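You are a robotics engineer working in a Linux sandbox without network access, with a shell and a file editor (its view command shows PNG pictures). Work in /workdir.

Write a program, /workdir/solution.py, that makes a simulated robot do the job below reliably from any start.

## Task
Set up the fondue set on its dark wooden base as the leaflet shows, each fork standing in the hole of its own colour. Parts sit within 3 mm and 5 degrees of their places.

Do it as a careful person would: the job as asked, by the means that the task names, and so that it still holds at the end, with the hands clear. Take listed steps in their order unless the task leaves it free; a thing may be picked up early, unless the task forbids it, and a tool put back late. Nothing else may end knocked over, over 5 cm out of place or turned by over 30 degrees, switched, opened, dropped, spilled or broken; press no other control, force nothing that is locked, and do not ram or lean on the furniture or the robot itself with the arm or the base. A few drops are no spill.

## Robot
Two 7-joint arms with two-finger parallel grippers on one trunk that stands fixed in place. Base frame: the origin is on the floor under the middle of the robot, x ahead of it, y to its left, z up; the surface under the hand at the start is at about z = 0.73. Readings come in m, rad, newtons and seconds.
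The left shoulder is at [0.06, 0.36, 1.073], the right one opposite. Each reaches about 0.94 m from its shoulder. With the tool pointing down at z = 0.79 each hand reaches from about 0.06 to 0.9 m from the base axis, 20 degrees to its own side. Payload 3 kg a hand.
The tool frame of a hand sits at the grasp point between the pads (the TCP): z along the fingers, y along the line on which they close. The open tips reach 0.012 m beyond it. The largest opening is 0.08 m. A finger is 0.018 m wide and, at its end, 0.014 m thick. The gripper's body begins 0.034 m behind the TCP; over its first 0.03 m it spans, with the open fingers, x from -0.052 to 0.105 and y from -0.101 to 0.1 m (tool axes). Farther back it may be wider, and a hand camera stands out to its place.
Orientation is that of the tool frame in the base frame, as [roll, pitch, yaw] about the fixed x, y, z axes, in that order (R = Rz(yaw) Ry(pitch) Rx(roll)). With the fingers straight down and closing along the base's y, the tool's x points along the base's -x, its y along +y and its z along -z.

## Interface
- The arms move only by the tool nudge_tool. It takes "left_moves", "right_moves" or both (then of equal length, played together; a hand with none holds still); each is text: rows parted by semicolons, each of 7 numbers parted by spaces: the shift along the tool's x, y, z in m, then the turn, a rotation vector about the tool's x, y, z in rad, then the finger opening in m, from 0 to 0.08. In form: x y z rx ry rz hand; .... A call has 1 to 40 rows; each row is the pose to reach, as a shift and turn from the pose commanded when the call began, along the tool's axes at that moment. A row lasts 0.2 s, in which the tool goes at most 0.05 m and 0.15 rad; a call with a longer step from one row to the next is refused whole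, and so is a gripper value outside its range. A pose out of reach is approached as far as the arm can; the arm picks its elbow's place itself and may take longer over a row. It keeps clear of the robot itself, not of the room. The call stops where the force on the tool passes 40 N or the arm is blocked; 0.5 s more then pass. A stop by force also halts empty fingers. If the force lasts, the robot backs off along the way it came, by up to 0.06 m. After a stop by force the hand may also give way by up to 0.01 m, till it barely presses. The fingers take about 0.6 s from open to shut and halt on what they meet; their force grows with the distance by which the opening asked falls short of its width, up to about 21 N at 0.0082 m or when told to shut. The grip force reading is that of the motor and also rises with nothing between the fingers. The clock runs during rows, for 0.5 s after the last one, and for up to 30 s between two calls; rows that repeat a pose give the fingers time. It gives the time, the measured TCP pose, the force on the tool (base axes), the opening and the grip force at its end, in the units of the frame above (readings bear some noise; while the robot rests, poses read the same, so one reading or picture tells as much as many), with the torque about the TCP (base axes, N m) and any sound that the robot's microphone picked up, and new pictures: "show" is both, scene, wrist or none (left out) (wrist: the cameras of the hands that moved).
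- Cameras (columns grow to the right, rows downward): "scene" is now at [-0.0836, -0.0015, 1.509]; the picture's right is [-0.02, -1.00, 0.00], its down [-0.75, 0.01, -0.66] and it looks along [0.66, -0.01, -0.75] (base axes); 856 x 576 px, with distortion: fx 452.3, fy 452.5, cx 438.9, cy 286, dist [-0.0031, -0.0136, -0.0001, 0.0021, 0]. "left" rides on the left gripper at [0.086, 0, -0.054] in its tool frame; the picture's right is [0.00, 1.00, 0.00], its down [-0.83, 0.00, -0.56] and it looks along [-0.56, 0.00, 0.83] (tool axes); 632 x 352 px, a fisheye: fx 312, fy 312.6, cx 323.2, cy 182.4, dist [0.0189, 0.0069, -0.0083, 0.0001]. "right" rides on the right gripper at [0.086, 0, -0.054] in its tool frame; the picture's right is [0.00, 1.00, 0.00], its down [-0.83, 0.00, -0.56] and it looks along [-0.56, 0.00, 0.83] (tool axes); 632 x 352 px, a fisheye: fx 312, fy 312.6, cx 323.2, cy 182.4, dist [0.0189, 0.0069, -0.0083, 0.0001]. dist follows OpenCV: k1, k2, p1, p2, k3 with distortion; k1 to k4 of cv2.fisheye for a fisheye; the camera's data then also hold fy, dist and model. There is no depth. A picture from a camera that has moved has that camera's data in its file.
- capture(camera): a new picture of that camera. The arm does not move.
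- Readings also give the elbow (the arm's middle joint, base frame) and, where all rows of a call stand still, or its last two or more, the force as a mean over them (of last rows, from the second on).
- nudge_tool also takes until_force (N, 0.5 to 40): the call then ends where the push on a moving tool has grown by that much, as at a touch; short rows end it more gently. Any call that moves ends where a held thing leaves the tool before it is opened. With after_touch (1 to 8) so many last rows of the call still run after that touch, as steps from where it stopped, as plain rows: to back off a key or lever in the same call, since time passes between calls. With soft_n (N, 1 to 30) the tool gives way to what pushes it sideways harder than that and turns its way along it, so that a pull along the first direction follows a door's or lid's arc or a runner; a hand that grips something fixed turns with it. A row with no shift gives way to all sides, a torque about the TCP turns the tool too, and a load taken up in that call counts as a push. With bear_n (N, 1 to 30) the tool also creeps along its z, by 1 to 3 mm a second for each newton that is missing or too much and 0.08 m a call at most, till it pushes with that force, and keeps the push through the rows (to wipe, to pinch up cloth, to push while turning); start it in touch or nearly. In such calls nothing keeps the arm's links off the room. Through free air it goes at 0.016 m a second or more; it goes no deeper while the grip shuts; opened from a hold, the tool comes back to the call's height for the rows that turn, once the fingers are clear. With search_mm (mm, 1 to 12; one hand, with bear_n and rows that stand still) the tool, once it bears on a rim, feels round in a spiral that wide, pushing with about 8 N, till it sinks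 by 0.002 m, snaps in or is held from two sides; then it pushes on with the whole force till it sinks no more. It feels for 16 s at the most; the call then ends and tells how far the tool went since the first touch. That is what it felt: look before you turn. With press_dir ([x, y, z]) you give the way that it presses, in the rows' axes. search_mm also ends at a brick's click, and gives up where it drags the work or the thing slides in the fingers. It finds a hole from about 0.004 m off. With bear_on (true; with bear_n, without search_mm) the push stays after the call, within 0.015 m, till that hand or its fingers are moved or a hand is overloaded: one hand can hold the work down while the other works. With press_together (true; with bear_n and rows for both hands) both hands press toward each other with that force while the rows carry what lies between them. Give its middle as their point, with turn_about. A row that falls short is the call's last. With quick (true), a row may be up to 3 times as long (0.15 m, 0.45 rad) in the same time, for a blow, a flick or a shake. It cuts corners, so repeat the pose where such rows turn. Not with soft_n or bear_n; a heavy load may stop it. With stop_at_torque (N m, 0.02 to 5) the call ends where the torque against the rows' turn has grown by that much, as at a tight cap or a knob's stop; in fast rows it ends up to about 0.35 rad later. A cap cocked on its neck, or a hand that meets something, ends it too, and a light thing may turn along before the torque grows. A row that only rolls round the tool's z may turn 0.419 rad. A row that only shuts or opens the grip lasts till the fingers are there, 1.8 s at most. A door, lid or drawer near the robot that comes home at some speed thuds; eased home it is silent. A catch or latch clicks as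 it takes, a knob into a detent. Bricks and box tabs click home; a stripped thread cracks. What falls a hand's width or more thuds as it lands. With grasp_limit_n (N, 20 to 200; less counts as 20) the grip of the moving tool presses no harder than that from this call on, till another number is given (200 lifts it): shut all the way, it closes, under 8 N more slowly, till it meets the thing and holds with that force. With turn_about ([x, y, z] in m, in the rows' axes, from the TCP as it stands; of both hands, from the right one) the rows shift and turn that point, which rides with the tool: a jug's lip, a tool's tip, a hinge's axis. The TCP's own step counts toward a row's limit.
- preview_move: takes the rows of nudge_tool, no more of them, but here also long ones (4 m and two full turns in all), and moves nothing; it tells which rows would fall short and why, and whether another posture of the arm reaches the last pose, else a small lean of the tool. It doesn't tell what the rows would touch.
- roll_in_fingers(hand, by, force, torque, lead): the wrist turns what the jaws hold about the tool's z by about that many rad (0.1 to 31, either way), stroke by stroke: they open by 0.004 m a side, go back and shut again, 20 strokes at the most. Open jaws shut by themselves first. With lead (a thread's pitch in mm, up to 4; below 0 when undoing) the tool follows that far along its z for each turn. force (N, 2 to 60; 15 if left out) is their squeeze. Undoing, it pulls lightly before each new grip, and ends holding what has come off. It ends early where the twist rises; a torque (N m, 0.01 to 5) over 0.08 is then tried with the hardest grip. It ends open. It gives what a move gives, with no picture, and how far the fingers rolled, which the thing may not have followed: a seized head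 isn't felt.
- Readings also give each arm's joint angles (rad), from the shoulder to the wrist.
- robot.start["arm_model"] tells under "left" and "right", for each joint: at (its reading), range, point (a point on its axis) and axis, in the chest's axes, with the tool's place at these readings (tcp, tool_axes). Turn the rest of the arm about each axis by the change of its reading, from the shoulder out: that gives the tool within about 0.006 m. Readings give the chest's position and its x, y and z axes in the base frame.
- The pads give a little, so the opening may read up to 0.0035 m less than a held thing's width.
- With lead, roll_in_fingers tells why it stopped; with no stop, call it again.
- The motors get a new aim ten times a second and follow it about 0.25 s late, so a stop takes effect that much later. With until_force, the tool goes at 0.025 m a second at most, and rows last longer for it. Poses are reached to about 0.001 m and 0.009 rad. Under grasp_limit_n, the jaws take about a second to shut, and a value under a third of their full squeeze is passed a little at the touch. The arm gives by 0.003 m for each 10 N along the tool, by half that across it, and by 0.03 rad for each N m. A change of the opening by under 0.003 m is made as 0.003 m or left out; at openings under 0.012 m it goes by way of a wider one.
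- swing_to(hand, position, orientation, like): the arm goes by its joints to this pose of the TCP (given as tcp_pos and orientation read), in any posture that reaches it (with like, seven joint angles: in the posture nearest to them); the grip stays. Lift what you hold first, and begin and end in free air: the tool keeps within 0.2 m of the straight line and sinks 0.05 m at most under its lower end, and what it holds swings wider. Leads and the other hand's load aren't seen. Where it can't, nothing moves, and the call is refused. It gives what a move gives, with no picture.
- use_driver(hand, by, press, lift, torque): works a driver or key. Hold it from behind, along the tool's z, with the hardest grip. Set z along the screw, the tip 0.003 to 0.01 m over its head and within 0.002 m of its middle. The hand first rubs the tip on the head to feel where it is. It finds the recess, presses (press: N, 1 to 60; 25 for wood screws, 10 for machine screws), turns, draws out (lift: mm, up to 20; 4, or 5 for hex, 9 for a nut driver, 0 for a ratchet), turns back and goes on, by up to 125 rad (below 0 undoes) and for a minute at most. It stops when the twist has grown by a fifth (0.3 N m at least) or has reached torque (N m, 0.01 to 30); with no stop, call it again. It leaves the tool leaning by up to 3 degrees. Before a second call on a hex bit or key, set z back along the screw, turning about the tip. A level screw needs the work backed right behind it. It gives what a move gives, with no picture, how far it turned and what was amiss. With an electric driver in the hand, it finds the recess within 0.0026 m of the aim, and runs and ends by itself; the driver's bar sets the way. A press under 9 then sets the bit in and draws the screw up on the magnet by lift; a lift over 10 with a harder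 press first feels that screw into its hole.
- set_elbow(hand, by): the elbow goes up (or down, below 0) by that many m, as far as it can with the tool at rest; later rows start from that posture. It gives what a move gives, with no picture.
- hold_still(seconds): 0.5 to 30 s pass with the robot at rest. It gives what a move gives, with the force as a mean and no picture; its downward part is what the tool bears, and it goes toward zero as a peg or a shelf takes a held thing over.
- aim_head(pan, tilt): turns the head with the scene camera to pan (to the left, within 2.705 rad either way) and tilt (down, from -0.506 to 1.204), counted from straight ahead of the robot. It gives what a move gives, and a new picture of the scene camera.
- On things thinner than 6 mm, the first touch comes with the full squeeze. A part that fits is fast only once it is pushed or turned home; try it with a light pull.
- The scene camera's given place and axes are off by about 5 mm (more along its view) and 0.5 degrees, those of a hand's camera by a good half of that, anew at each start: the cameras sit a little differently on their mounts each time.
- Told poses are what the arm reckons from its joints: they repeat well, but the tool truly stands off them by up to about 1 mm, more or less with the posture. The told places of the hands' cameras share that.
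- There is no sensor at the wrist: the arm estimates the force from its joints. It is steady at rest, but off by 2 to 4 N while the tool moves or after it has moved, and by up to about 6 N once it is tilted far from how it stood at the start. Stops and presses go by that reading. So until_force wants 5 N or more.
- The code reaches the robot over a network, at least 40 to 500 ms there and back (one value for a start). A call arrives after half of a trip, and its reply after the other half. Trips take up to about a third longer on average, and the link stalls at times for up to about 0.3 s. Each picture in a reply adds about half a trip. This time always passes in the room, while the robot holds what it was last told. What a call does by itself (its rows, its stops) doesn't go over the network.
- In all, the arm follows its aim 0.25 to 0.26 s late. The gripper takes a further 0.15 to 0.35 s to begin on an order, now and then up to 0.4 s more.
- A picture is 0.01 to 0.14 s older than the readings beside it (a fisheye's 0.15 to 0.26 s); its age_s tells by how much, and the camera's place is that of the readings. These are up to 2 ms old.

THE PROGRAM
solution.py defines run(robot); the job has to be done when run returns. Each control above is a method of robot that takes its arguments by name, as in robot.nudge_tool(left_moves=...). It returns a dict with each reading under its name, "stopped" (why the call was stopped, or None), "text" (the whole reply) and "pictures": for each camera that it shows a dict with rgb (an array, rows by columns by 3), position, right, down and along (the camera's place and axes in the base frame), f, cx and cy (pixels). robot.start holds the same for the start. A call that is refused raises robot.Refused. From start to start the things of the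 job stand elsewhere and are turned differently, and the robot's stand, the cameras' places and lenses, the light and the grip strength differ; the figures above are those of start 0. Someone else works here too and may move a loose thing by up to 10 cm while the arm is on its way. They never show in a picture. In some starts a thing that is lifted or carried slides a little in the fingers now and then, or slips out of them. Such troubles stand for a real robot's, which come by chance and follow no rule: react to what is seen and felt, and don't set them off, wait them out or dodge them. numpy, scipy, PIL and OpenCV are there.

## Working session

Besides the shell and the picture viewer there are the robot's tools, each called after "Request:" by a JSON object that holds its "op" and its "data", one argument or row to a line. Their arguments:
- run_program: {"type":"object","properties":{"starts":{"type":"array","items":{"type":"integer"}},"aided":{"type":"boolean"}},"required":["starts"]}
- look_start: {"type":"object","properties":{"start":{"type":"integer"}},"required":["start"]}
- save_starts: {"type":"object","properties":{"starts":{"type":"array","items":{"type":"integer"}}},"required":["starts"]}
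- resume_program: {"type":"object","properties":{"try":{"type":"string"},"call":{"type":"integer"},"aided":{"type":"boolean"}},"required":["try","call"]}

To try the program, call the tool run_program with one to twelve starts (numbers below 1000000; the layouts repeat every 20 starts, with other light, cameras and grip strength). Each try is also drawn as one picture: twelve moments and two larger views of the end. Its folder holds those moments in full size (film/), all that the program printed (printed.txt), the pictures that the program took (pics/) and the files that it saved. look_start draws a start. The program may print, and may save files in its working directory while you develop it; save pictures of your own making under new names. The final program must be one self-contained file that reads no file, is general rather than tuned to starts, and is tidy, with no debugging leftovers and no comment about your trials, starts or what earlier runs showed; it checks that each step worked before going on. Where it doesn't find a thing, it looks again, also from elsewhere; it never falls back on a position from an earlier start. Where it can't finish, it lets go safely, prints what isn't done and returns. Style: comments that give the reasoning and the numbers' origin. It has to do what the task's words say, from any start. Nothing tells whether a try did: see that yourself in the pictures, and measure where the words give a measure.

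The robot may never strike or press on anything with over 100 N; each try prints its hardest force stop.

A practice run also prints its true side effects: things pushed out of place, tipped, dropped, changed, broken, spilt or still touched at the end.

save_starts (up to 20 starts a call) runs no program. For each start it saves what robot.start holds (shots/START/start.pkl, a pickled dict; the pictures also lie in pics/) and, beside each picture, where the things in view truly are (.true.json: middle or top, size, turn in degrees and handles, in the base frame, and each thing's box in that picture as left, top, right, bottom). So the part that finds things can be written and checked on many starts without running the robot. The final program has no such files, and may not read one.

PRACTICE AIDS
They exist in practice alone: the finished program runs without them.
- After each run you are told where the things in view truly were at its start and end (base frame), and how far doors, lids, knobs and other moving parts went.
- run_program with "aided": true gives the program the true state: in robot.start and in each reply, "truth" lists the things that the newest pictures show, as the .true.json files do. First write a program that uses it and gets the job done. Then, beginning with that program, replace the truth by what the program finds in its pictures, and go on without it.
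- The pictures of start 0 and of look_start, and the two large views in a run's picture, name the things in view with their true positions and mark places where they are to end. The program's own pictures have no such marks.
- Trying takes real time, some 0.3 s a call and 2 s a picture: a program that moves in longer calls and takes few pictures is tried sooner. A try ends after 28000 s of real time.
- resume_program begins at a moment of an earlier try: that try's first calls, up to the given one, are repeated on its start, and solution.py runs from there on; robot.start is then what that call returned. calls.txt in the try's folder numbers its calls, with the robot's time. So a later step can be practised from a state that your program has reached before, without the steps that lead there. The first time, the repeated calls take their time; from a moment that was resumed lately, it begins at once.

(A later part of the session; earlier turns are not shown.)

```bash
cd /workdir; cat src/30_kit.py
```

```text
# ---------------------------------------------------------------------------------------------
# The kit. Sizes were measured in close views and by touch. Each part's frame has its origin in
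# the middle of its underside and z along its axis; the base's x runs along its length.
# ---------------------------------------------------------------------------------------------

DECK, BLOCK_TOP, BOARD_THICKNESS = 0.020, 0.045, 0.009
FORK_HOLES = np.array([[x, y, BLOCK_TOP] for x in (-0.127, 0.127) for y in (0.05, 0.0, -0.05)])
LEG_HOLES = np.array([0.059 * heading(a) + DECK * Z for a in np.radians([90, 210, 330])])
PAINT_RADIUS, FORK_HOLE_RADIUS, LEG_HOLE_RADIUS = 0.013, 0.006, 0.0041
# Against the wood, brass has less blue for its green, the red enamel less green for its red, and
# paper more blue for its red.
GOLD_INSIDE, RED_INSIDE, PALE_INSIDE = unit([[0, -0.6, 1], [-0.5, 1, 0.3], [0.4, 0, -1]])
FINE = 0.002                    # spacing of the points that fill the height map

# The base lies in a nest of battens on the parts board, which also bears the racks and rails.
BOARD = ((-0.42, -0.093, -BOARD_THICKNESS), (0.42, 0.217, 0.0))
BLOCKS = (((-0.145, -0.075, 0), (-0.109, 0.075, BLOCK_TOP)),
          ((0.109, -0.075, 0), (0.145, 0.075, BLOCK_TOP)))
FORK_RACK = ((0.167, 0.139, 0), (0.413, 0.165, 0.030))
LEG_RACK = ((-0.158, 0.149, 0), (-0.032, 0.175, 0.011))
BATTENS = (((-0.073, -0.085, 0), (0.073, 0.085, 0.006)), ((-0.155, -0.038, 0), (0.155, 0.038, 0.006)))
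RAILS = (((-0.369, -0.088, 0), (-0.361, 0.052, 0.008)), ((-0.299, -0.088, 0), (-0.291, 0.052, 0.008)))
FIXTURES = Solid(boxes=[BOARD, ((-0.145, -0.075, 0), (0.145, 0.075, DECK)), *BLOCKS, *BATTENS, *RAILS,
                        FORK_RACK, LEG_RACK])
FIXTURE_SURFACE = FIXTURES.points(FINE)
BARE_BOARD, BOARD_COLOUR = np.linspace((-0.2, 0.11, 0), (0.41, 0.11, 0), 60), (1.0, 0.86, 0.67)
FORK_SLOTS = np.array([[0.1853 + 0.042 * i, 0.1521, 0.0] for i in range(6)])
LEG_SLOTS = np.array([[-0.05 - 0.045 * i, 0.1626, 0.003] for i in range(3)])

BASE_MARKS = Edges.join(
    [circle(PAINT_RADIUS, BLOCK_TOP, BRIGHT_INSIDE, 24, hole) for hole in FORK_HOLES]
    + [circle(FORK_HOLE_RADIUS, BLOCK_TOP, DARK_INSIDE, 16, hole) for hole in FORK_HOLES]
    + [circle(LEG_HOLE_RADIUS, DECK, DARK_INSIDE, 16, hole) for hole in LEG_HOLES])
RACK_MARKS = Edges.join(
    [circle(0.0056, FORK_RACK[1][2], DARK_INSIDE, 16, slot) for slot in FORK_SLOTS]
    + [circle(LEG_HOLE_RADIUS, LEG_RACK[1][2], DARK_INSIDE, 16, slot) for slot in LEG_SLOTS])


def base_marks(eye):
    """The paint rings and holes, which give the base's pose finely from close by."""
    return BASE_MARKS


def all_marks(eye):
    """With the racks' holes as well, for work at the racks."""
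    return Edges.join([BASE_MARKS, RACK_MARKS])


def at_racks(pose):
    return pose.p[1] > FORK_RACK[0][1]


def base_outline(eye):
    """What shows of the base and its board from afar; it tells their two ends apart."""
    return Edges.join([BASE_MARKS, box_outline(*BOARD, eye, ANY, 0.02)]
                      + [box_outline(*block, eye, DARK_INSIDE, 0.01) for block in BLOCKS])


# The leaflet is a sheet that leans back on two ribs and a foot plate; y points to its reader.
LEAFLET_HALF, LEAFLET_DEPTH, LEAFLET_HEIGHT, LEAFLET_RIDGE = 0.21, 0.0965, 0.268, -0.0575
LEAFLET = Solid(boxes=[
    ((-LEAFLET_HALF, np.interp(z, (0, LEAFLET_HEIGHT), (-LEAFLET_DEPTH, LEAFLET_RIDGE - 0.004)), z),
     (LEAFLET_HALF, np.interp(z, (0, LEAFLET_HEIGHT), (LEAFLET_DEPTH, LEAFLET_RIDGE)),
      z + LEAFLET_HEIGHT / 20)) for z in np.arange(20) * LEAFLET_HEIGHT / 20])
LEAFLET_SURFACE = LEAFLET.points(FINE)


def leaflet_outline(eye):
    """The sheet's top and sides, and its foot (from the front) or the plate's (from behind)."""
    top, front, back = (np.array([0, y, z]) for y, z in (
        (LEAFLET_RIDGE, LEAFLET_HEIGHT), (LEAFLET_DEPTH, 0), (-LEAFLET_DEPTH, 0.002)))
    side, from_behind = LEAFLET_HALF * X, eye[1] < 0
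    foot = back if from_behind else front
    pieces = [line(top - side, top + side, Z, PALE_INSIDE, 24),
              line(foot - side, foot + side, -Z, PALE_INSIDE, 24)]
    for end in (side, -side):
        pieces.append(line(top + end, front + end, end, PALE_INSIDE, 20))
        pieces.append(line(back + end, front + end, end, PALE_INSIDE, 20 * from_behind))
    return Edges.join(pieces)


GREY = (0.57, 1.5)              # blue over red of a colourless thing, even if it mirrors the wood
AIMED_MISFIT = 0.67             # a third of the job's tolerance is kept in hand for errors of sight
UPSET = 0.12                    # three times the tilt that a socket allows a rod


class Part(Solid):
    """One part of the set: its shape, its look and how it is held. Its seat and its likeliest
    pose are in the base's frame; it has no pose while it is held or before it is first found."""

    shape = ()                  # tubes, and boxes if any
    circles = ()                # (radius, height) of those that show from afar; a rod has none
    patch = ()                  # (radius, height) of circles on which its colour is read
    blueness = (0.0, np.inf)    # the range of its blue as a share of its red
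    stands_at = 0.0             # how far over the board it is laid out
    period = 0.0                # the turn after which it looks and fits the same; 0 if round
    grip_radius = 0.0           # where the TCP stands: 0 on the axis, else astride a wall
    grip_height = 0.0
    widths = ()                 # the least and the most that the fingers read when they hold it
    opening = FULL_OPENING
    leans = (-45, 45)           # the hand's least and greatest lean on it, in degrees
    over_flange = False         # whether the finger tips stand just above a part of it
    sink = 0.0                  # how far it goes into what holds it
    sockets = ()                # for a rod, the places where it can stand
    spins = (0.0,)              # the turns that it may make as the pads shut on it
    top_shows = True            # whether a picture tells how high it is between the pads

    def __init__(self, pose=None):
        super().__init__(*self.shape)
        self.name = type(self).__name__.lower()
        self.surface, self.skin = self.points(FINE), self.points(0.008)
        self.height, self.radius = self.surface[:, 2].max(), self.tubes[:, 1].max()
        self.middle = self.height / 2 * Z
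        self.patch_points = np.concatenate([ring_points(r, z, 24) for r, z in self.patch])
        self.pose, self.lost = pose, pose is None
        self.fallen = False                     # whether it is a rod that is in no socket
        self.located = False                    # whether such a rod has been seen from two sides
        self.missed_at = []                     # where it was last upright, before a search for it
        self.dropped_at = None                  # where it left the fingers, until it is taken again
        self.askew = False                      # whether a mishap may have turned it unseen
        self.failed_grips = []                  # tool poses that could not be reached or shut on it
        self.gripped = self.in_hand = None      # its pose in the tool frame: at first, and now
        self.home, self.seat = pose, None       # where it was laid out, and where it belongs
        self.rests_on = []
        self.displaced = []                     # the forks moved out of its way, with their places
        self.tries, self.drags, self.allowed = 0, 0, AIMED_MISFIT

    # Its look

    def edges(self, eye):
        """The edges of its body, for a camera at `eye`."""
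        raise NotImplementedError

    def marks(self, eye):
        """Further edges, which tell how a round body is turned."""
        return []

    def unhidden(self, pieces, eye):
        edges = Edges.join(pieces)
        return edges.only(~self.hides(edges.points, eye))

    def outline(self, eye):
        return self.unhidden(self.edges(eye) + self.marks(eye), eye)

    def marks_found(self, view, pose):
        """How many points of its marks lie on edges of the picture, and how many are in sight."""
        edges, normals, _ = edges_in_sight(view, lambda eye: self.unhidden(self.marks(eye), eye), pose)
        pixels = view.project(pose(edges.points))
        found, weight = match_edges(view, pixels, normals, edges.contrast, 2)
        return np.sum(weight * (np.abs(np.sum((found - pixels) * normals, 1)) < 1.6)), len(weight)

    def colour_in(self, view, pose):
        colours = view.colours(pose(self.patch_points))
        return np.median(colours, 0) + 1 if len(colours) else None

    def shows(self, view, fit):
        """Whether a fit is one of this part: by its edges and, unless it is held or fits well
        where it is expected, by its colour."""
        held = self.pose is None and not self.lost
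        expected = not self.lost or self.sockets and fit.pose.tilt < UPSET
        if fit.support <= 0.45 or fit.in_view <= 0.25:
            return False
        return bool(held or expected and fit.support > 0.72
                    or self.has_colour(self.colour_in(view, fit.pose), fit))

    def has_colour(self, colour, fit):
        return colour is None or self.blueness[0] < colour[2] / colour[0] < self.blueness[1]

    def socket_at(self, pose):
        """The pose, nearest to this one, in which it stands in a socket; None if it is in none."""
        return next((upright(socket, pose.yaw) for socket in self.sockets
                     if pose.tilt < UPSET and np.linalg.norm(socket - pose.p) < 0.01), None)

    @property
    def lies(self):
        return self.fallen and self.pose.tilt > UPSET

    @property
    def haunts(self):
        """Where it may be, for all that is known, while it has not been seen well."""
        if self.lost:
            return [self.pose, *self.missed_at]
        return self.missed_at if self.lies and not self.located else []

    # Its grips

    def grips(self):
        """Tool poses in the part's frame; turned about the part's axis they give all others."""
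        grips = []
        for lean in np.radians(np.arange(self.leans[0], self.leans[1] + 1, 7.5)):
            rise = (tip_depth(lean) - TIP_LENGTH) * self.over_flange
            grips += [Pose((0, y, self.grip_height + rise), tool_turn(0, lean))
                      for y in {self.grip_radius, -self.grip_radius}]
        return grips

    def can_grip(self, p, R, askew):
        return np.ones(p.shape[:-1], bool)

    def readings(self, pose):
        """The poses that look the same as this one, yet call for other grips."""
        return [pose]

    def feel_turn(self, width):
        """How far it is turned from what was thought, by the width at which it is held."""
        return 0.0

    # Its seat

    def is_near(self, pose):
        return np.linalg.norm(self.pose(self.middle) - pose(self.middle)) < 0.02

    @property
    def aim(self):
        """The seat, moved most of the way to where the parts under it were seen to stand."""
        offsets = [below.pose.p - below.seat.p for below in self.rests_on if below.misfit < 2]
        return self.seat.shifted(0.7 * np.mean(offsets, 0) * (1, 1, 0)) if offsets else self.seat

    @property
    def misfit(self):
        """How far from its seat it was last seen, as a share of the job's 3 mm and 5 degrees."""
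        if self.lost or self.pose is None or self.seat is None:
            return np.inf
        off = self.seat.inv() @ self.pose
        turn = wrap(off.yaw, self.period) if self.period else 0
        return max(np.linalg.norm(off(self.middle) - self.middle) / 0.003,
                   np.hypot(off.tilt, turn) / np.radians(5))


class Cup(Part):
    shape = ([(0.025, 0.028, 0.0, 0.036), (0.0, 0.025, 0.0, 0.003)],)
    circles = ((0.025, 0.036), (0.028, 0.036))
    patch, blueness = ((0.008, 0.0355), (0.016, 0.0355)), GREY
    grip_height, widths, opening, sink = 0.027, (0.052, 0.059), 0.076, 0.0105

    def edges(self, eye):
        # The polished wall mirrors the wood around it; only the bright lip stands out.
        return [circle(0.025, 0.0356, DARK_INSIDE, 64), circle(0.028, 0.0349, BRIGHT_INSIDE, 64)]


class Crown(Part):
    shape = ([(0.0, 0.024, 0.0, 0.006), (0.0, 0.029, 0.006, 0.010), (0.0105, 0.0145, 0.010, 0.024)],)
    circles = ((0.029, 0.009), (0.0105, 0.024))
    patch, blueness = ((0.017, 0.010), (0.026, 0.010)), (0.0, 0.72)
    period = np.pi / 6
    grip_height, widths, opening, sink = 0.0245, (0.025, 0.032), 0.052, 0.006
    leans, over_flange = (-30, 30), True
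    spins = np.radians(np.arange(-15, 15, 5))
    DOTS = Edges.join([circle(0.0025, 0.010, DARK_INSIDE, 8, 0.022 * heading(a))
                       for a in np.radians(np.arange(0, 360, 30))])

    def edges(self, eye):
        return [rim(0.0288, 0.009, 1, 1, eye, GOLD_INSIDE), rim(0.0288, 0.0067, 1, -1, eye, GOLD_INSIDE),
                circle(0.01075, 0.0235, DARK_INSIDE, 32)]

    def marks(self, eye):
        return [self.DOTS]


class Ring(Part):
    shape = ([(0.047, 0.071, 0.0, 0.009)],)
    circles = ((0.071, 0.006), (0.047, 0.006))
    patch, blueness = ((0.052, 0.009), (0.066, 0.009)), GREY
    stands_at = 0.008
    period = 2 * np.pi / 3
    grip_radius, grip_height, widths, opening, sink = 0.059, 0.009, (0.021, 0.028), 0.044, 0.0095
    leans = (-22.5, 22.5)
    HOLES = Edges.join([circle(0.0045, 0.009, ANY, 20, hole) for hole in LEG_HOLES])

    def edges(self, eye):
        return [rim(r, z, wall, face, eye, DARK_INSIDE, count=72)
                for r, wall in ((0.071, 1), (0.047, -1))
                for z, face in ((0.0086, 1), (0.0005, -1))]

    def marks(self, eye):
        return [self.HOLES]

    def can_grip(self, p, R, askew):
        """Between the holes, so that the pins come up clear of the fingers."""
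        return np.linalg.norm(p[..., None, :2] - LEG_HOLES[:, :2], axis=-1).min(-1) > 0.02


class Pot(Part):
    shape = ([(0.0712, 0.0745, 0.024, 0.079), (0.0, 0.069, 0.013, 0.024), (0.0, 0.046, 0.0, 0.013)],
             [((-0.019, 0.070, 0.058), (0.019, 0.091, 0.0652)),
              ((-0.019, -0.091, 0.058), (0.019, -0.070, 0.0652))])
    circles = ((0.071, 0.079), (0.0745, 0.079))
    patch, blueness = ((0.04, 0.079), (0.06, 0.079)), GREY
    period = np.pi
    grip_radius, grip_height, widths, opening, sink = 0.073, 0.066, (0.0008, 0.0075), 0.030, 0.0065
    leans = (-22.5, 22.5)

    def edges(self, eye):
        return [circle(0.071, 0.0778, -RED_INSIDE, 120),
                fillet(0.0744, 0.0795, 1, 0.0024, eye, count=120),
                flanks(0.0744, 0.025, 0.070, eye, count=16),
                fillet(0.0744, 0.009, -1, 0.015, eye, count=120)]

    def marks(self, eye):
        # The boxes above are the handles' cores; their skins lie 1 mm further out, rounded.
        handles = Edges.join([box_outline(low - 0.001, high + 0.001, eye, ANY, 0.0015, 0.0042)
                              for low, high in self.boxes])
        return [handles.only(np.abs(handles.points[:, 1]) > 0.078)]

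    def can_grip(self, p, R, askew):
        """Beside a handle, and with the camera on that side, so that it sees the handle."""
        beside = np.abs(p[..., 0])
        return (beside > 0.034) & (beside < 0.064) & (R[..., 0, 0] * p[..., 0] < 0)


class Collar(Part):
    shape = ([(0.040, 0.070, 0.0, 0.005), (0.040, 0.076, 0.005, 0.008), (0.040, 0.043, 0.008, 0.024)],)
    circles = ((0.076, 0.007), (0.040, 0.024))
    patch, blueness = ((0.055, 0.008), (0.069, 0.008)), GREY
    grip_radius, grip_height, widths, opening, sink = 0.0415, 0.0225, (0.0008, 0.0075), 0.026, 0.0065
    leans, over_flange = (-22.5, 22.5), True

    def edges(self, eye):
        return [rim(0.076, 0.008, 1, 1, eye, count=96), rim(0.076, 0.006, 1, -1, eye, count=96),
                rim(0.043, 0.0235, 1, 1, eye, crease=ANY), circle(0.0399, 0.0235)]


class Rod(Part):
    """A part that stands only in a socket. One that has fallen is taken from the side, and the
    other hand then takes it from there as if it stood."""

    barrel = ()                 # radius, bottom and top of its thick stretch
    holds = ()                  # the heights at which it is held out to the other hand

    @property
    def barrel_middle(self):
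        return np.mean(self.barrel[1:]) * Z

    def likeness(self, colours):
        """A measure that is higher on its barrel than on what is around."""
        raise NotImplementedError

    def side_grips(self, to_hand_over):
        """Tool poses across it, which stop the finger tips 1.5 mm short of what it lies on. For
        the other hand to take it, the camera and the hand's lean must keep away from its top."""
        holds = self.holds if to_hand_over else np.arange(0.008, self.height - 0.005, 0.02)
        grips, body = [], KDTree(self.surface)
        for z, side, degrees in itertools.product(holds, (1, -1), range(45, 136, 15)):
            if not to_hand_over or degrees >= 75 and z + 0.11 < self.grip_height or (
                    degrees >= 90 and side == 1):
                lean = np.radians(degrees)
                short = tip_depth(lean - np.pi / 2) - self.barrel[0] + 0.0015
                grips.append(Pose((-side * short, 0, z), tool_turn(0, side * lean)))
        return [grip for grip in grips if body.query(grip(HAND_SKIN))[0].min() > 0.008]


class Leg(Rod):
    shape = ([(0.0, 0.00375, 0.0, 0.087), (0.0, 0.0073, 0.008, 0.079)],)
    barrel = (0.0073, 0.008, 0.079)
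    patch, blueness = ((0.0073, 0.03), (0.0073, 0.055)), GREY
    grip_height, widths, opening, sink = 0.060, (0.011, 0.018), 0.030, 0.008
    sockets = (*LEG_SLOTS, *(LEG_HOLES - sink * Z))
    holds = (0.018, 0.028)

    def edges(self, eye):
        return [flanks(0.0073, 0.010, 0.077, eye, DARK_INSIDE, 24),
                rim(0.0073, 0.008, 1, -1, eye, DARK_INSIDE, count=32),
                rim(0.0073, 0.079, 1, 1, eye, DARK_INSIDE, ANY, count=32)]

    def likeness(self, colours):
        return -np.log(colours.mean(-1) + 10) - 2 * np.linalg.norm(tint_of(colours), axis=-1)

    def readings(self, pose):
        return [pose, pose @ Pose(self.height * Z, rot(np.pi * X))][:1 + (pose.tilt > UPSET)]


class Fork(Rod):
    shape = ([(0.0, 0.0052, 0.0, 0.088), (0.0, 0.002, 0.088, 0.165)],
             [((-0.004, -0.0004, 0.165), (0.004, 0.0004, 0.194))])
    barrel = (0.0052, 0.0, 0.088)
    patch = ((0.001, 0.045), (0.001, 0.06), (0.001, 0.075))
    period = np.pi
    grip_height, widths, opening, sink = 0.175, (0.0008, 0.012), 0.018, 0.035
    leans = (-30, 22.5)         # beyond these its lower end is behind the pads, or out of the picture
    sockets = (*FORK_SLOTS, *(FORK_HOLES - sink * Z))
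    holds = (0.01, 0.025, 0.04, 0.055, 0.075, 0.11)
    STEM = Solid(shape[0])
    # The head is a Y of wire. Its two branches show well; the tines are mostly between the pads.
    BRANCHES = [Pose(0.165 * Z, rot(slant * Y)) for slant in (0.29, -0.29)]
    HEAD = (0.0081, 0.0027)     # what the fingers read across both tines, and on their flat
    tint = None                 # of its handle, once that has been seen

    def edges(self, eye):
        # It is seen against the holes and their paint, whose rims must not pass for its own.
        contrast = ANY if self.tint is None else -unit(self.tint)
        return [flanks(0.0052, 0.003, 0.085, eye, contrast, 16),
                rim(0.0051, 0.0, 1, -1, eye, contrast, count=32),
                rim(0.0052, 0.0882, 1, 1, eye, contrast, count=32)]

    @property
    def top_shows(self):
        """The branches serve where its turn is known and the pads don't lie flat on them."""
        return not self.askew and (self.pose is not None or abs(self.gripped.R[1, 1]) < 0.5)

    def marks(self, eye):
        """Its steel: the shaft and the branches."""
        if not self.top_shows:
            return [flanks(0.002, 0.1, 0.16, eye, count=16)]
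        branches = [flanks(0.0012, 0.005, 0.0095, pose.inv()(eye), count=8).placed(pose)
                    for pose in self.BRANCHES]
        return [flanks(0.002, 0.1, 0.16, eye, count=10), *branches]

    def unhidden(self, pieces, eye):
        edges = Edges.join(pieces)
        return edges.only(~self.STEM.hides(edges.points, eye))

    def likeness(self, colours):
        tints, hue = tint_of(colours), unit(self.tint)
        return np.maximum(tints @ hue - np.linalg.norm(np.cross(tints, hue), axis=-1), 0)

    def has_colour(self, colour, fit):
        """Its thin edges are matched by chance more often, so more of them and its colour must be
        in sight. The glossy handle mirrors the wood, which moves its hue by up to 35 degrees and
        takes up to a third of its tint; steel has under half."""
        if fit.support < 0.55 or colour is None:
            return False
        return self.tint is None or tint_of(colour) @ unit(self.tint) > max(
            np.cos(np.radians(42)) * np.linalg.norm(tint_of(colour)), 0.5 * np.linalg.norm(self.tint))

    def can_grip(self, p, R, askew):
        """Across both tines, which keeps it from turning; if it may be askew, by their flat, as
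        the pads then turn it square, and with little lean, which gives the best view of it."""
        return (np.abs(R[..., int(askew), 1]) > 0.999) & (R[..., 2, 2] < -0.95 * askew)

    def readings(self, pose):
        return [spun(pose, turn) for turn in np.arange(6 if self.fallen else 1) * np.pi / 6]

    def feel_turn(self, width):
        """Friction can hold the head skewed between the pads. Which way is not felt, so the two
        are tried in turn; from the width across the tines on, it is nearer to that than to flat."""
        across, flat = self.HEAD
        self.askew &= width > flat + 0.0013
        if not self.askew:
            return 0.0
        if width > across - 0.0003:
            return np.pi / 2
        skew = np.arcsin(width / np.hypot(across, flat)) - np.arctan2(flat, across)
        return (-1) ** self.tries * skew
```

```bash
cd /workdir; cat src/40_table.py
```

```text
# ---------------------------------------------------------------------------------------------
# Finding things, and what is known of the table
# ---------------------------------------------------------------------------------------------

TABLE_LEVEL = 0.73              # as given; the base's fit then tells it more finely
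# How far things may stand from where they are expected, as (three shifts, three turns).
BASE_FROM_AFAR = (0.008, 0.008, 0.008, 0.004, 0.004, 0.015)
BASE_FROM_NEAR = (0.002, 0.002, 0.0015, 0.004, 0.004, 0.006)
BESIDE_BOARD = (0.025, 0.015, 0.004, 0.01, 0.01, 0.03)
IN_SOCKET = (0.003, 0.003, 0.001, 0.02, 0.02, 0.03)
ON_END = (0.008, 0.008, 0.001, 0.01, 0.01, 0)
LYING = (0.005, 0.002, 0.008, 0.03, 0.1, 0)     # x across the rod and level, z along it
LOCATED = (0.002, 0.002, 0.002, 0.01, 0.01, 0)
# What one picture leaves open of a rod's pose, with z along the line of sight and x across the rod.
ONE_SIDED = (0.0015, 0.003, 0.015, 0.2, 0.02, 0.02)
HELD_UP = (0.003, 0.003, 0.003, 0.025, 0.025, 0)
# A lost part may be anywhere this near to where it was last known, and stand on a block.
DOUBT = Solid([(0.0, 0.07, BLOCK_TOP, BLOCK_TOP)]).points(FINE)


def slopes(view, places):
    """The picture redrawn on a grid of places, as if all that it shows lay in their plane: for
    each colour, the slope of its logarithm, as a complex number."""
    pixels = view.project(places)
    shade = np.log(view.read(pixels) + 25)
    slope = cv2.Sobel(shade, -1, 0, 1) + 1j * cv2.Sobel(shade, -1, 1, 0)
    return slope * view.frames(pixels)[..., None]


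def peaks(scores, count):
    """The cells of the highest peaks that stand at least 2 cm apart."""
    cells = np.argwhere((scores >= cv2.dilate(scores, np.ones((17, 17)))) & (scores > 0))
    return [tuple(cell) for cell in cells[np.argsort(-scores[tuple(cells.T)])[:count]]]


def cell_place(cell, z):
    return np.append(HeightMap.ORIGIN + np.multiply(cell, HeightMap.CELL), z)


def roundness(view, circles, places, axis=Z):
    """For each of a grid of places, how well the picture's edges run round it on these circles
    (radius, height along `axis`)."""
    votes = 0
    for radius, z in circles:
        slope = slopes(view, places + z * axis)
        # Squaring a slope doubles its angle, so it counts the same whichever side is lighter.
        edges = np.sum(slope ** 2, -1) / (np.sum(np.abs(slope) ** 2, -1) + 0.5)
        offsets = grid(*[(radius + 0.008, HeightMap.CELL)] * 2) @ [1, 1j]
        band = np.exp(-0.5 * ((np.abs(offsets) - radius) / 0.002) ** 2)
        ring = band / band.sum() * np.exp(2j * np.angle(offsets))
        votes += (cv2.filter2D(edges.real.astype(np.float32), -1, ring.real)
                  + cv2.filter2D(edges.imag.astype(np.float32), -1, ring.imag))
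    return votes


def bars(view, rod, level, where):
    """The places and directions of the clearest bars of a rod's colour and size at this level,
    among the cells `where`."""
    radius, bottom, top = rod.barrel
    pixels = view.project(HeightMap.places(level))
    likeness = rod.likeness(view.read(pixels)).astype(np.float32)
    offsets = grid(*[((top - bottom) / 2, HeightMap.CELL)] * 2) @ [1, 1j]
    angles, scores = np.radians(np.arange(0, 180, 7.5)), []
    for angle in angles:
        local = offsets * np.exp(-1j * angle)
        strips = [np.exp(-0.5 * ((local.imag - side * (radius + 0.007)) / 0.002) ** 2)
                  * (np.abs(local.real) < 0.4 * (top - bottom)) for side in (0, 1, -1)]
        middle, left, right = (cv2.filter2D(likeness, -1, strip / strip.sum()) for strip in strips)
        scores.append(middle - np.maximum(left, right))
    scores = np.array(scores) * view.frames(pixels) * where
    return [(cell_place(cell, level), heading(angles[np.argmax(scores[:, cell[0], cell[1]])]))
            for cell in peaks(scores.max(0) - scores.max() / 4, 12)]


def resting(floor, rod, place, way, eye):
    """The poses, lowest first, in which a rod rests on the floor and looks, from `eye`, as if its
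    barrel were at `place` and it pointed along `way`; straight up stands for a rod on end. One
    picture tells a thin thing's distance and pitch poorly, so each pitch is slid along the line of
    sight as far as it can go. It rests where the end that stops it changes."""
    radius, bottom, top = rod.barrel
    spine = np.arange(0, rod.height, 0.004)
    radii = np.where((spine >= bottom) & (spine < top), radius, 0.002)
    sight, centre = unit(place - eye), rod.surface.mean(0)
    slides = place + np.arange(-0.25, 0.1, 0.0005)[:, None, None] * sight
    slides = slides[np.logical_and.accumulate(floor.gap(slides) > 0)]
    across = unit(np.cross(way, sight))
    level = unit(np.cross(across, Z) * (np.cross(across, Z) @ way))
    pitches, poses, ends = np.radians(np.arange(-75, 76, 2.5)), [], []
    for axis in [Z] if way is Z else [rot(pitch * across) @ level for pitch in pitches]:
        underside = (np.outer(spine - rod.barrel_middle[2], axis)
                     - np.outer(radii, Z) * np.hypot(*axis[:2]))
        R = upright((0, 0, 0), np.arctan2(axis[1], axis[0]) + np.pi / 2).R @ rot(np.arccos(axis[2]) * X)
        for middle in slides[floor.gap(underside + slides) > 0][-1:]:
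            poses.append(Pose(middle[0] - R @ rod.barrel_middle, R))
            gaps = floor.gap((underside + middle + 0.0005 * sight)[:, None])
            ends.append(spine[np.argmin(gaps)] > centre[2])
    heights = np.array([pose(centre)[2] for pose in poses])
    picks = {i + int(heights[i + 1] < heights[i]) for i in np.flatnonzero(np.diff(ends))}
    return [poses[i] for rank, i in enumerate(np.argsort(heights)) if i in picks or rank == 0][:3]


def fit_rod(view, rod, pose, sigma):
    """Fits a rod that is in no socket, and so may be turned about its barrel's middle."""
    return search([view], rod.outline, Guess(pose, sigma, pose @ Pose(rod.barrel_middle)))


def one_sided(rod, pose, eye):
    """The guess at a rod's pose that is left by one picture, taken from `eye`."""
    sight = unit(pose(rod.barrel_middle) - eye)
    across = unit(np.cross(pose.axis, sight))
    axes = np.column_stack([across, np.cross(sight, across), sight])
    return Guess(pose, ONE_SIDED, Pose(pose(rod.barrel_middle), axes))


def triangulate(views, rod, pose):
    """The first view tells the plane through its camera in which a rod lies. Of all shifts and
    turns in that plane, this is the one at which every view shows the barrel's colour best."""
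    guess = one_sided(rod, pose, views[0].pose.p)
    x = grid((0, 1), (0.015, 0.003), (0.1, 0.004), (1.2, 0.04), (0, 1), (0, 1)).reshape(-1, 6)
    spine = guess.relative(np.linspace(*rod.barrel[1:], 12)[:, None] * Z)
    points = guess.frame(carried(spine, x[:, :3], Rotation.from_rotvec(x[:, 3:]).as_matrix()))
    scores = sum(rod.likeness(view.read(view.project(points))).mean(-1) for view in views)
    return guess.at(x[np.argmax(scores)])


def base_guesses(view):
    """Poses at which six round marks lie like the base's paint rings."""
    level = TABLE_LEVEL + BOARD_THICKNESS
    marks = roundness(view, [(PAINT_RADIUS, BLOCK_TOP), (FORK_HOLE_RADIUS, BLOCK_TOP)],
                      HeightMap.places(level))
    marks = cv2.dilate(marks, np.ones((3, 3)))
    yaws, scores = np.radians(np.arange(0, 180, 2)), []
    for yaw in yaws:
        steps = np.round(FORK_HOLES @ rot(yaw * Z).T / HeightMap.CELL).astype(int)[:, :2]
        scores.append(sum(np.roll(marks, -step, (0, 1)) for step in steps))
    scores = np.array(scores)
    return [upright(cell_place(cell, level), yaws[np.argmax(scores[:, cell[0], cell[1]])] + end)
            for cell in peaks(scores.max(0), 3) for end in (0, np.pi)]


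def find_base(view):
    """The best fit of base and board anywhere in a picture from afar."""
    return max((search([view], base_outline, Guess(pose, [0.006, 0.006, 0.006, 0, 0, 0.02]))
                for pose in base_guesses(view)), key=lambda fit: fit.support)


def find_leaflet(view, base):
    """The leaflet stands along the side of the board that bears the racks, facing it."""
    side = BOARD[1][1] + LEAFLET_DEPTH + 0.01
    guesses = [Guess(base @ upright((x, side, -BOARD_THICKNESS), np.pi), BESIDE_BOARD)
               for x in np.linspace(-0.35, 0.35, 15)]
    return max((search([view], leaflet_outline, guess) for guess in guesses),
               key=lambda fit: fit.merit * fit.in_view).pose


def fit_round(view, part, pose, was_seated):
    """Fits a round part that stands near `pose`. Its turn is sought all round if the picture
    holds the whole of it; else, where one stray edge could pass for its marks, only nearby."""
    def guess(pose, sigma):
        # The top is what shows best, so a tilt is counted about that.
        return Guess(pose, sigma, pose @ Pose(part.height * Z))

    def evidence(turn):
        # Half of the marks lie on some edge by chance. A part in its seat is seldom turned.
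        found, in_sight = part.marks_found(view, spun(fit.pose, turn))
        return found - (0.3 if was_seated and abs(turn) < 0.05 else 0.5) * in_sight

    fit = search([view], lambda eye: part.unhidden(part.edges(eye), eye),
                 guess(pose, [0.005, 0.005, 0.004, 0.1, 0.1, 0]))
    if part.period:
        whole = view.frames(view.project(fit.pose(part.skin))).mean() > 0.9
        span = part.period / 2 if whole else 0.1
        # Steps of 1 mm at its rim, which is two or three pixels in a close view.
        turned = spun(fit.pose, max(np.arange(-span, span, 0.001 / part.radius), key=evidence))
        fit = search([view], part.outline, guess(turned, [0.002, 0.002, 0.002, 0.03, 0.03, 0.04]))
    return fit


class Table:
    """The base's pose, and all else relative to it, so that a better look at the base sets the
    rest right as well."""

    def __init__(self, base, leaflet):
        self.base, self.leaflet = base, base.inv() @ leaflet
        self.parts = []
        self.clutter = np.zeros((0, 3))

    def of(self, kind):
        return [part for part in self.parts if isinstance(part, kind)]

    def standing(self, *but):
        return [part for part in self.parts if part.pose is not None and part not in but]

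    def screens(self, but=None):
        """What may hide things from a camera, without the part or the FIXTURES looked at."""
        return ([(self.base, FIXTURES)] * (but is not FIXTURES) + [(self.base @ self.leaflet, LEAFLET)]
                + [(self.base @ part.pose, part) for part in self.standing(but)])

    def heights(self, *but):
        level = self.base.p[2] - BOARD_THICKNESS
        heights = HeightMap(level, HeightMap(level))
        heights.add(self.base(np.concatenate(
            [FIXTURE_SURFACE, self.leaflet(LEAFLET_SURFACE)]
            + [part.pose(part.surface) for part in self.standing(*but)])))
        heights.clutter.add(self.base(np.concatenate(
            [self.clutter] + [DOUBT + pose.p + part.height * Z
                              for part in self.standing(*but) for pose in part.haunts])))
        return heights

    def beyond_board(self, level):
        """How far each cell of the height map is outside the board."""
        local = self.base.inv()(HeightMap.places(level))[..., :2]
        return np.max(np.maximum(BOARD[0][:2] - local, local - BOARD[1][:2]), -1)

    def note_clutter(self, view):
        """Clear edges round the board that no known thing explains are taken as the rims of
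        other things, up to 45 mm high. The wood's grain stays under the threshold."""
        level = self.base.p[2] - BOARD_THICKNESS
        floor = HeightMap.places(level)
        outside = self.beyond_board(level)
        bare = (outside > 0) & (outside < 0.25)
        bare[bare] = view.behind(self.screens()).sees(floor[bare])
        bare = cv2.erode(bare.astype(np.uint8), np.ones((9, 9))) > 0
        rims = floor[bare & (np.sum(np.abs(slopes(view, floor)) ** 2, -1) > 0.5)]
        sight = view.pose.p - rims
        self.clutter = self.base.inv()(np.concatenate(
            [rims + z * sight / sight[:, 2:] for z in (0.015, 0.03, 0.045)]))

    def is_free(self, part, pose):
        """Whether the middle of a part at this pose would be outside all that is known."""
        middle = pose(part.middle)
        bodies = [(Pose(), (*BLOCKS[1][1][:2], DECK)),
                  (self.leaflet, (LEAFLET_HALF, LEAFLET_DEPTH, LEAFLET_HEIGHT))]
        bodies += [(other.pose @ Pose(other.middle), other.middle + 0.7 * other.radius * (X + Y))
                   for other in self.standing(part) if not other.lost]
        return not any(np.all(np.abs(body.inv()(middle)) < half) for body, half in bodies)

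    def vacant(self, part):
        """The poses in which a rod could stand in a socket that no other part takes up."""
        return [Pose(socket) for socket in part.sockets
                if all(np.linalg.norm(other.pose.p - socket) > 0.01 for other in self.standing(part))]

    def open_places(self, arm, rod):
        """Poses in which a rod would lie with its barrel flat on the board, or on the bare table beside
        it, and have room for a hand over either end: the best two for each way that it can point."""
        def room(points, yaw):
            turns = np.tile([[tool_turn(yaw)], [tool_turn(yaw + np.pi)]], (1, len(points), 1, 1))
            # The fingers have 7 mm to either side of it, as it may not come to lie just there.
            return arm.score(heights, np.array([points + TIP_LENGTH * Z] * 2), turns,
                             2 * rod.barrel[0] + 0.014).max(0)

        heights, stations, places = self.heights(rod), np.arange(0, rod.height, 0.01), []
        spots = self.base(grid((0.4, 0.02), (0.25, 0.02), (0, 1)).reshape(-1, 3) + np.mean(BOARD, 0))
        spots[:, 2] = heights.heights[heights.cells(spots)] + rod.barrel[0]
        for yaw in self.base.yaw + np.arange(4) * np.pi / 2:
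            spines = spots[:, None] + np.outer(stations, heading(yaw))
            ground = heights.heights[heights.cells(spines[:, stations < rod.barrel[2]])]
            spines = spines[(np.ptp(ground, axis=1) < 0.001) & (ground[:, 0] < self.base.p[2] + 0.001)
                            & (heights.gap(spines, 0.02) > 0) & (heights.clutter.gap(spines, 0.04) > 0)]
            feet, scores = spines[:, 0], np.minimum(room(spines[:, 2], yaw), room(spines[:, -1], yaw))
            # The board is the surer ground, and a short way the safer.
            merits = scores + 30 * feet[:, 2] - np.linalg.norm(feet - self.base(rod.pose.p), axis=1)
            for _ in range(2):
                if np.any(scores > 0.6):
                    foot = feet[np.argmax(np.where(scores > 0.6, merits, -np.inf))]
                    places.append(Pose(foot, rot(yaw * Z) @ rot(np.pi / 2 * Y)))
                    scores[np.linalg.norm(feet - foot, axis=1) < 0.15] = 0
        return places

    def way_out(self, arm, rod):
        """The least shift along the ground that draws a rod, just gripped, from under other parts
        and has room for the hand; none if there is no such shift."""
        heights, roofs, pose = self.heights(), HeightMap(0), arm.pose @ rod.in_hand
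        for part in self.of((Ring, Pot, Collar)):
            roofs.add(self.base(part.pose(part.surface)))
        ways = []
        for end in (1, -1):
            shifts = np.outer(np.arange(0, 0.16, 0.005), end * unit(pose.axis * (1, 1, 0))) + 0.003 * Z
            turns = np.tile(arm.pose.R, (len(shifts), 1, 1))
            room = arm.score(heights, arm.pose.p + shifts, turns, arm.width)
            out = roofs.gap(pose(rod.skin) + shifts[:, None], 0.005) > -0.005
            ways += list(shifts[np.logical_and.accumulate(room > 0) & out])
        return min(ways, key=np.linalg.norm, default=0 * Z)

    def measure_rod(self, view, rod, pose):
        # A rod that is in a socket is nearer to its middle than an earlier look can tell.
        socket = rod.socket_at(pose)
        if socket:
            return search([view], rod.outline, Guess(self.base @ socket, IN_SOCKET))
        pose, on_end = self.base @ pose, pose.tilt < UPSET
        if rod.located and not rod.lost:
            return fit_rod(view, rod, pose, LOCATED)
        rests = resting(self.heights(*self.of(Rod)), rod, pose(rod.barrel_middle),
                        Z if on_end else pose.axis, view.pose.p)
        rested = max(rests, key=lambda rest: rest.axis @ pose.axis, default=pose)
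        return fit_rod(view, rod, rested, ON_END if on_end else LYING)

    def locate(self, rod, first, second):
        """Fits a fallen rod to the view in which it was last measured and to one more at once;
        tells whether both bear the fit out."""
        views, pose = [view.behind(self.screens(rod)) for view in (first, second)], self.base @ rod.pose
        planes = unit([np.cross(pose.axis, view.pose.p - pose.p) for view in views])
        if abs(planes[0] @ planes[1]) < np.cos(np.radians(15)):
            starts = (pose, triangulate(views, rod, pose))
            guesses = [one_sided(rod, start, first.pose.p) for start in starts]
        else:
            # Two views in one plane with it tell no more of its distance than how it can rest did.
            guesses = [Guess(pose, LOCATED, pose @ Pose(rod.barrel_middle))]
        fit = max((search(views, rod.outline, guess) for guess in guesses), key=lambda fit: fit.merit)
        self.note(rod, fit)
        rod.located = rod.shows(views[0], fit) and all(
            rate(view, rod.outline, fit.pose).support > 0.45 for view in views)
        rod.lost = not rod.located
        return rod.located

    def measure(self, view, part, pose):
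        """The fit of a part near a pose in the base's frame, or None if it isn't seen there."""
        view = view.behind(self.screens(part))
        if isinstance(part, Rod):
            fit = self.measure_rod(view, part, pose)
            # Many things look like a fork's handle, so a lost one must show its steel too.
            needed = 0.4 * (part.lost and not part.socket_at(self.base.inv() @ fit.pose))
        else:
            fit = fit_round(view, part, self.base @ pose, pose is part.pose and part.misfit < 1)
            # The head camera's word on the turn is only a first guess; a hand's must be sure.
            needed = 0.6 if view.arm else 0.0
        if part.period and needed:
            found, in_sight = part.marks_found(view, fit.pose)
            if found < needed * max(in_sight, 16):
                return None
        return fit if part.shows(view, fit) else None

    def note(self, part, fit):
        """Takes a part's pose from a fit, or counts it as lost if there is none."""
        part.located &= not part.lost
        part.lost = fit is None
        if fit:
            part.pose = self.base.inv() @ fit.pose
            part.fallen = isinstance(part, Rod) and not part.socket_at(part.pose)
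        part.askew |= part.fallen
        return not part.lost

    def within_sight(self, view, level):
        """The cells at which things are sought: round the board and, for a hand camera, up to 0.5 m
        from it, where a fork's handle is 6 pixels wide."""
        distance = np.linalg.norm(HeightMap.places(level) - view.pose.p, axis=-1)
        return (self.beyond_board(level) < 0.35) & (distance < (0.5 if view.arm else np.inf))

    def round_guesses(self, view, part):
        """Poses in which a part stands on the board or the table and has round edges in the picture."""
        level = self.base.p[2] + part.stands_at
        scores = roundness(view, part.circles, HeightMap.places(level)) * self.within_sight(view, level)
        return [upright(cell_place(cell, level)) for cell in peaks(scores, 8)]

    def dropped_guesses(self, view, part):
        """The same within 0.1 m of where a part was dropped. There it may have landed on anything,
        and at a tilt, so planes of all heights and slopes are tried."""
        floor, drop, guesses = self.heights(part), self.base(part.dropped_at.p), []
        window = grid(*[(0.1 + part.radius, HeightMap.CELL)] * 2, (0, 1))[:, :, 0]
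        top = floor.heights[floor.cells(drop + window)].max()
        for tilt in np.radians(np.arange(0, 49, 12)):
            levels = np.arange(floor.level, top + 0.008, 0.015) + part.radius * np.sin(tilt) / 2
            for turn in np.linspace(0, 2 * np.pi, int(30 * np.sin(tilt)) + 1, endpoint=False):
                R = rot(tilt * heading(turn))
                for level in levels:
                    places = Pose((*drop[:2], level), R)(window)
                    scores = roundness(view, part.circles, places, R[:, 2])
                    guesses += [(scores[cell], Pose(places[cell], R)) for cell in peaks(scores, 2)]
        resting = [(score, pose) for score, pose in guesses if abs(floor.gap(pose(part.skin))) < 0.015]
        return [pose for _, pose in sorted(resting, key=lambda guess: -guess[0])[:10]]

    def rod_guesses(self, view, rod):
        """Poses in which a fallen rod, lying or on end, would look like a bar in the picture."""
        level, eye = self.base.p[2] + rod.barrel[0], view.pose.p
        floor, guesses = self.heights(*self.of(Rod)), []
        for place, way in bars(view, rod, level, self.within_sight(view, level)):
            # A leg's ends are alike. A rod that stands on end points away from under the camera.
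            on_end = abs(unit(np.cross(way, eye - place))[2]) < 0.15
            for way in [way, -way][:1 + bool(rod.period)] + [Z] * int(on_end):
                guesses += resting(floor, rod, place, way, eye)
        view = view.behind(self.screens(rod))
        return [pose for pose in guesses if view.sees(pose(rod.patch_points)).any()]

    def find(self, view, part, decoys=()):
        """Searches the whole picture for a part, except at the places of things that have already
        passed for it; notes its pose and tells if it is there."""
        if part.pose and not part.fallen:
            part.missed_at = [part.pose]
        guesses = (self.rod_guesses if isinstance(part, Rod) else self.round_guesses)(view, part)
        if part.circles and part.dropped_at:
            guesses += self.dropped_guesses(view, part)
        poses = [self.base.inv() @ guess for guess in guesses] + self.vacant(part)
        fits = [self.measure(view, part, pose) for pose in [part.pose, *poses]
                if pose and self.is_free(part, pose)]
        twins = [(twin, (self.base @ twin.pose).inv()) for twin in self.standing(part)
                 if type(twin) is type(part) and not twin.lost]

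        def is_new(fit):
            # What lies in line with another part of its kind is that part, seen at a wrong depth.
            beyond = 2 * fit.pose(part.patch_points.mean(0)) - view.pose.p
            return (self.is_free(part, self.base.inv() @ fit.pose)
                    and not any(twin.hides(local([beyond]), local(view.pose.p)) for twin, local in twins)
                    and all(np.linalg.norm(fit.pose(part.middle) - decoy) > 0.03 for decoy in decoys))

        fits = [fit for fit in fits if fit and is_new(fit)]
        best = max(fits, key=lambda fit: fit.support * np.sqrt(fit.in_view), default=None)
        return self.note(part, best)
```

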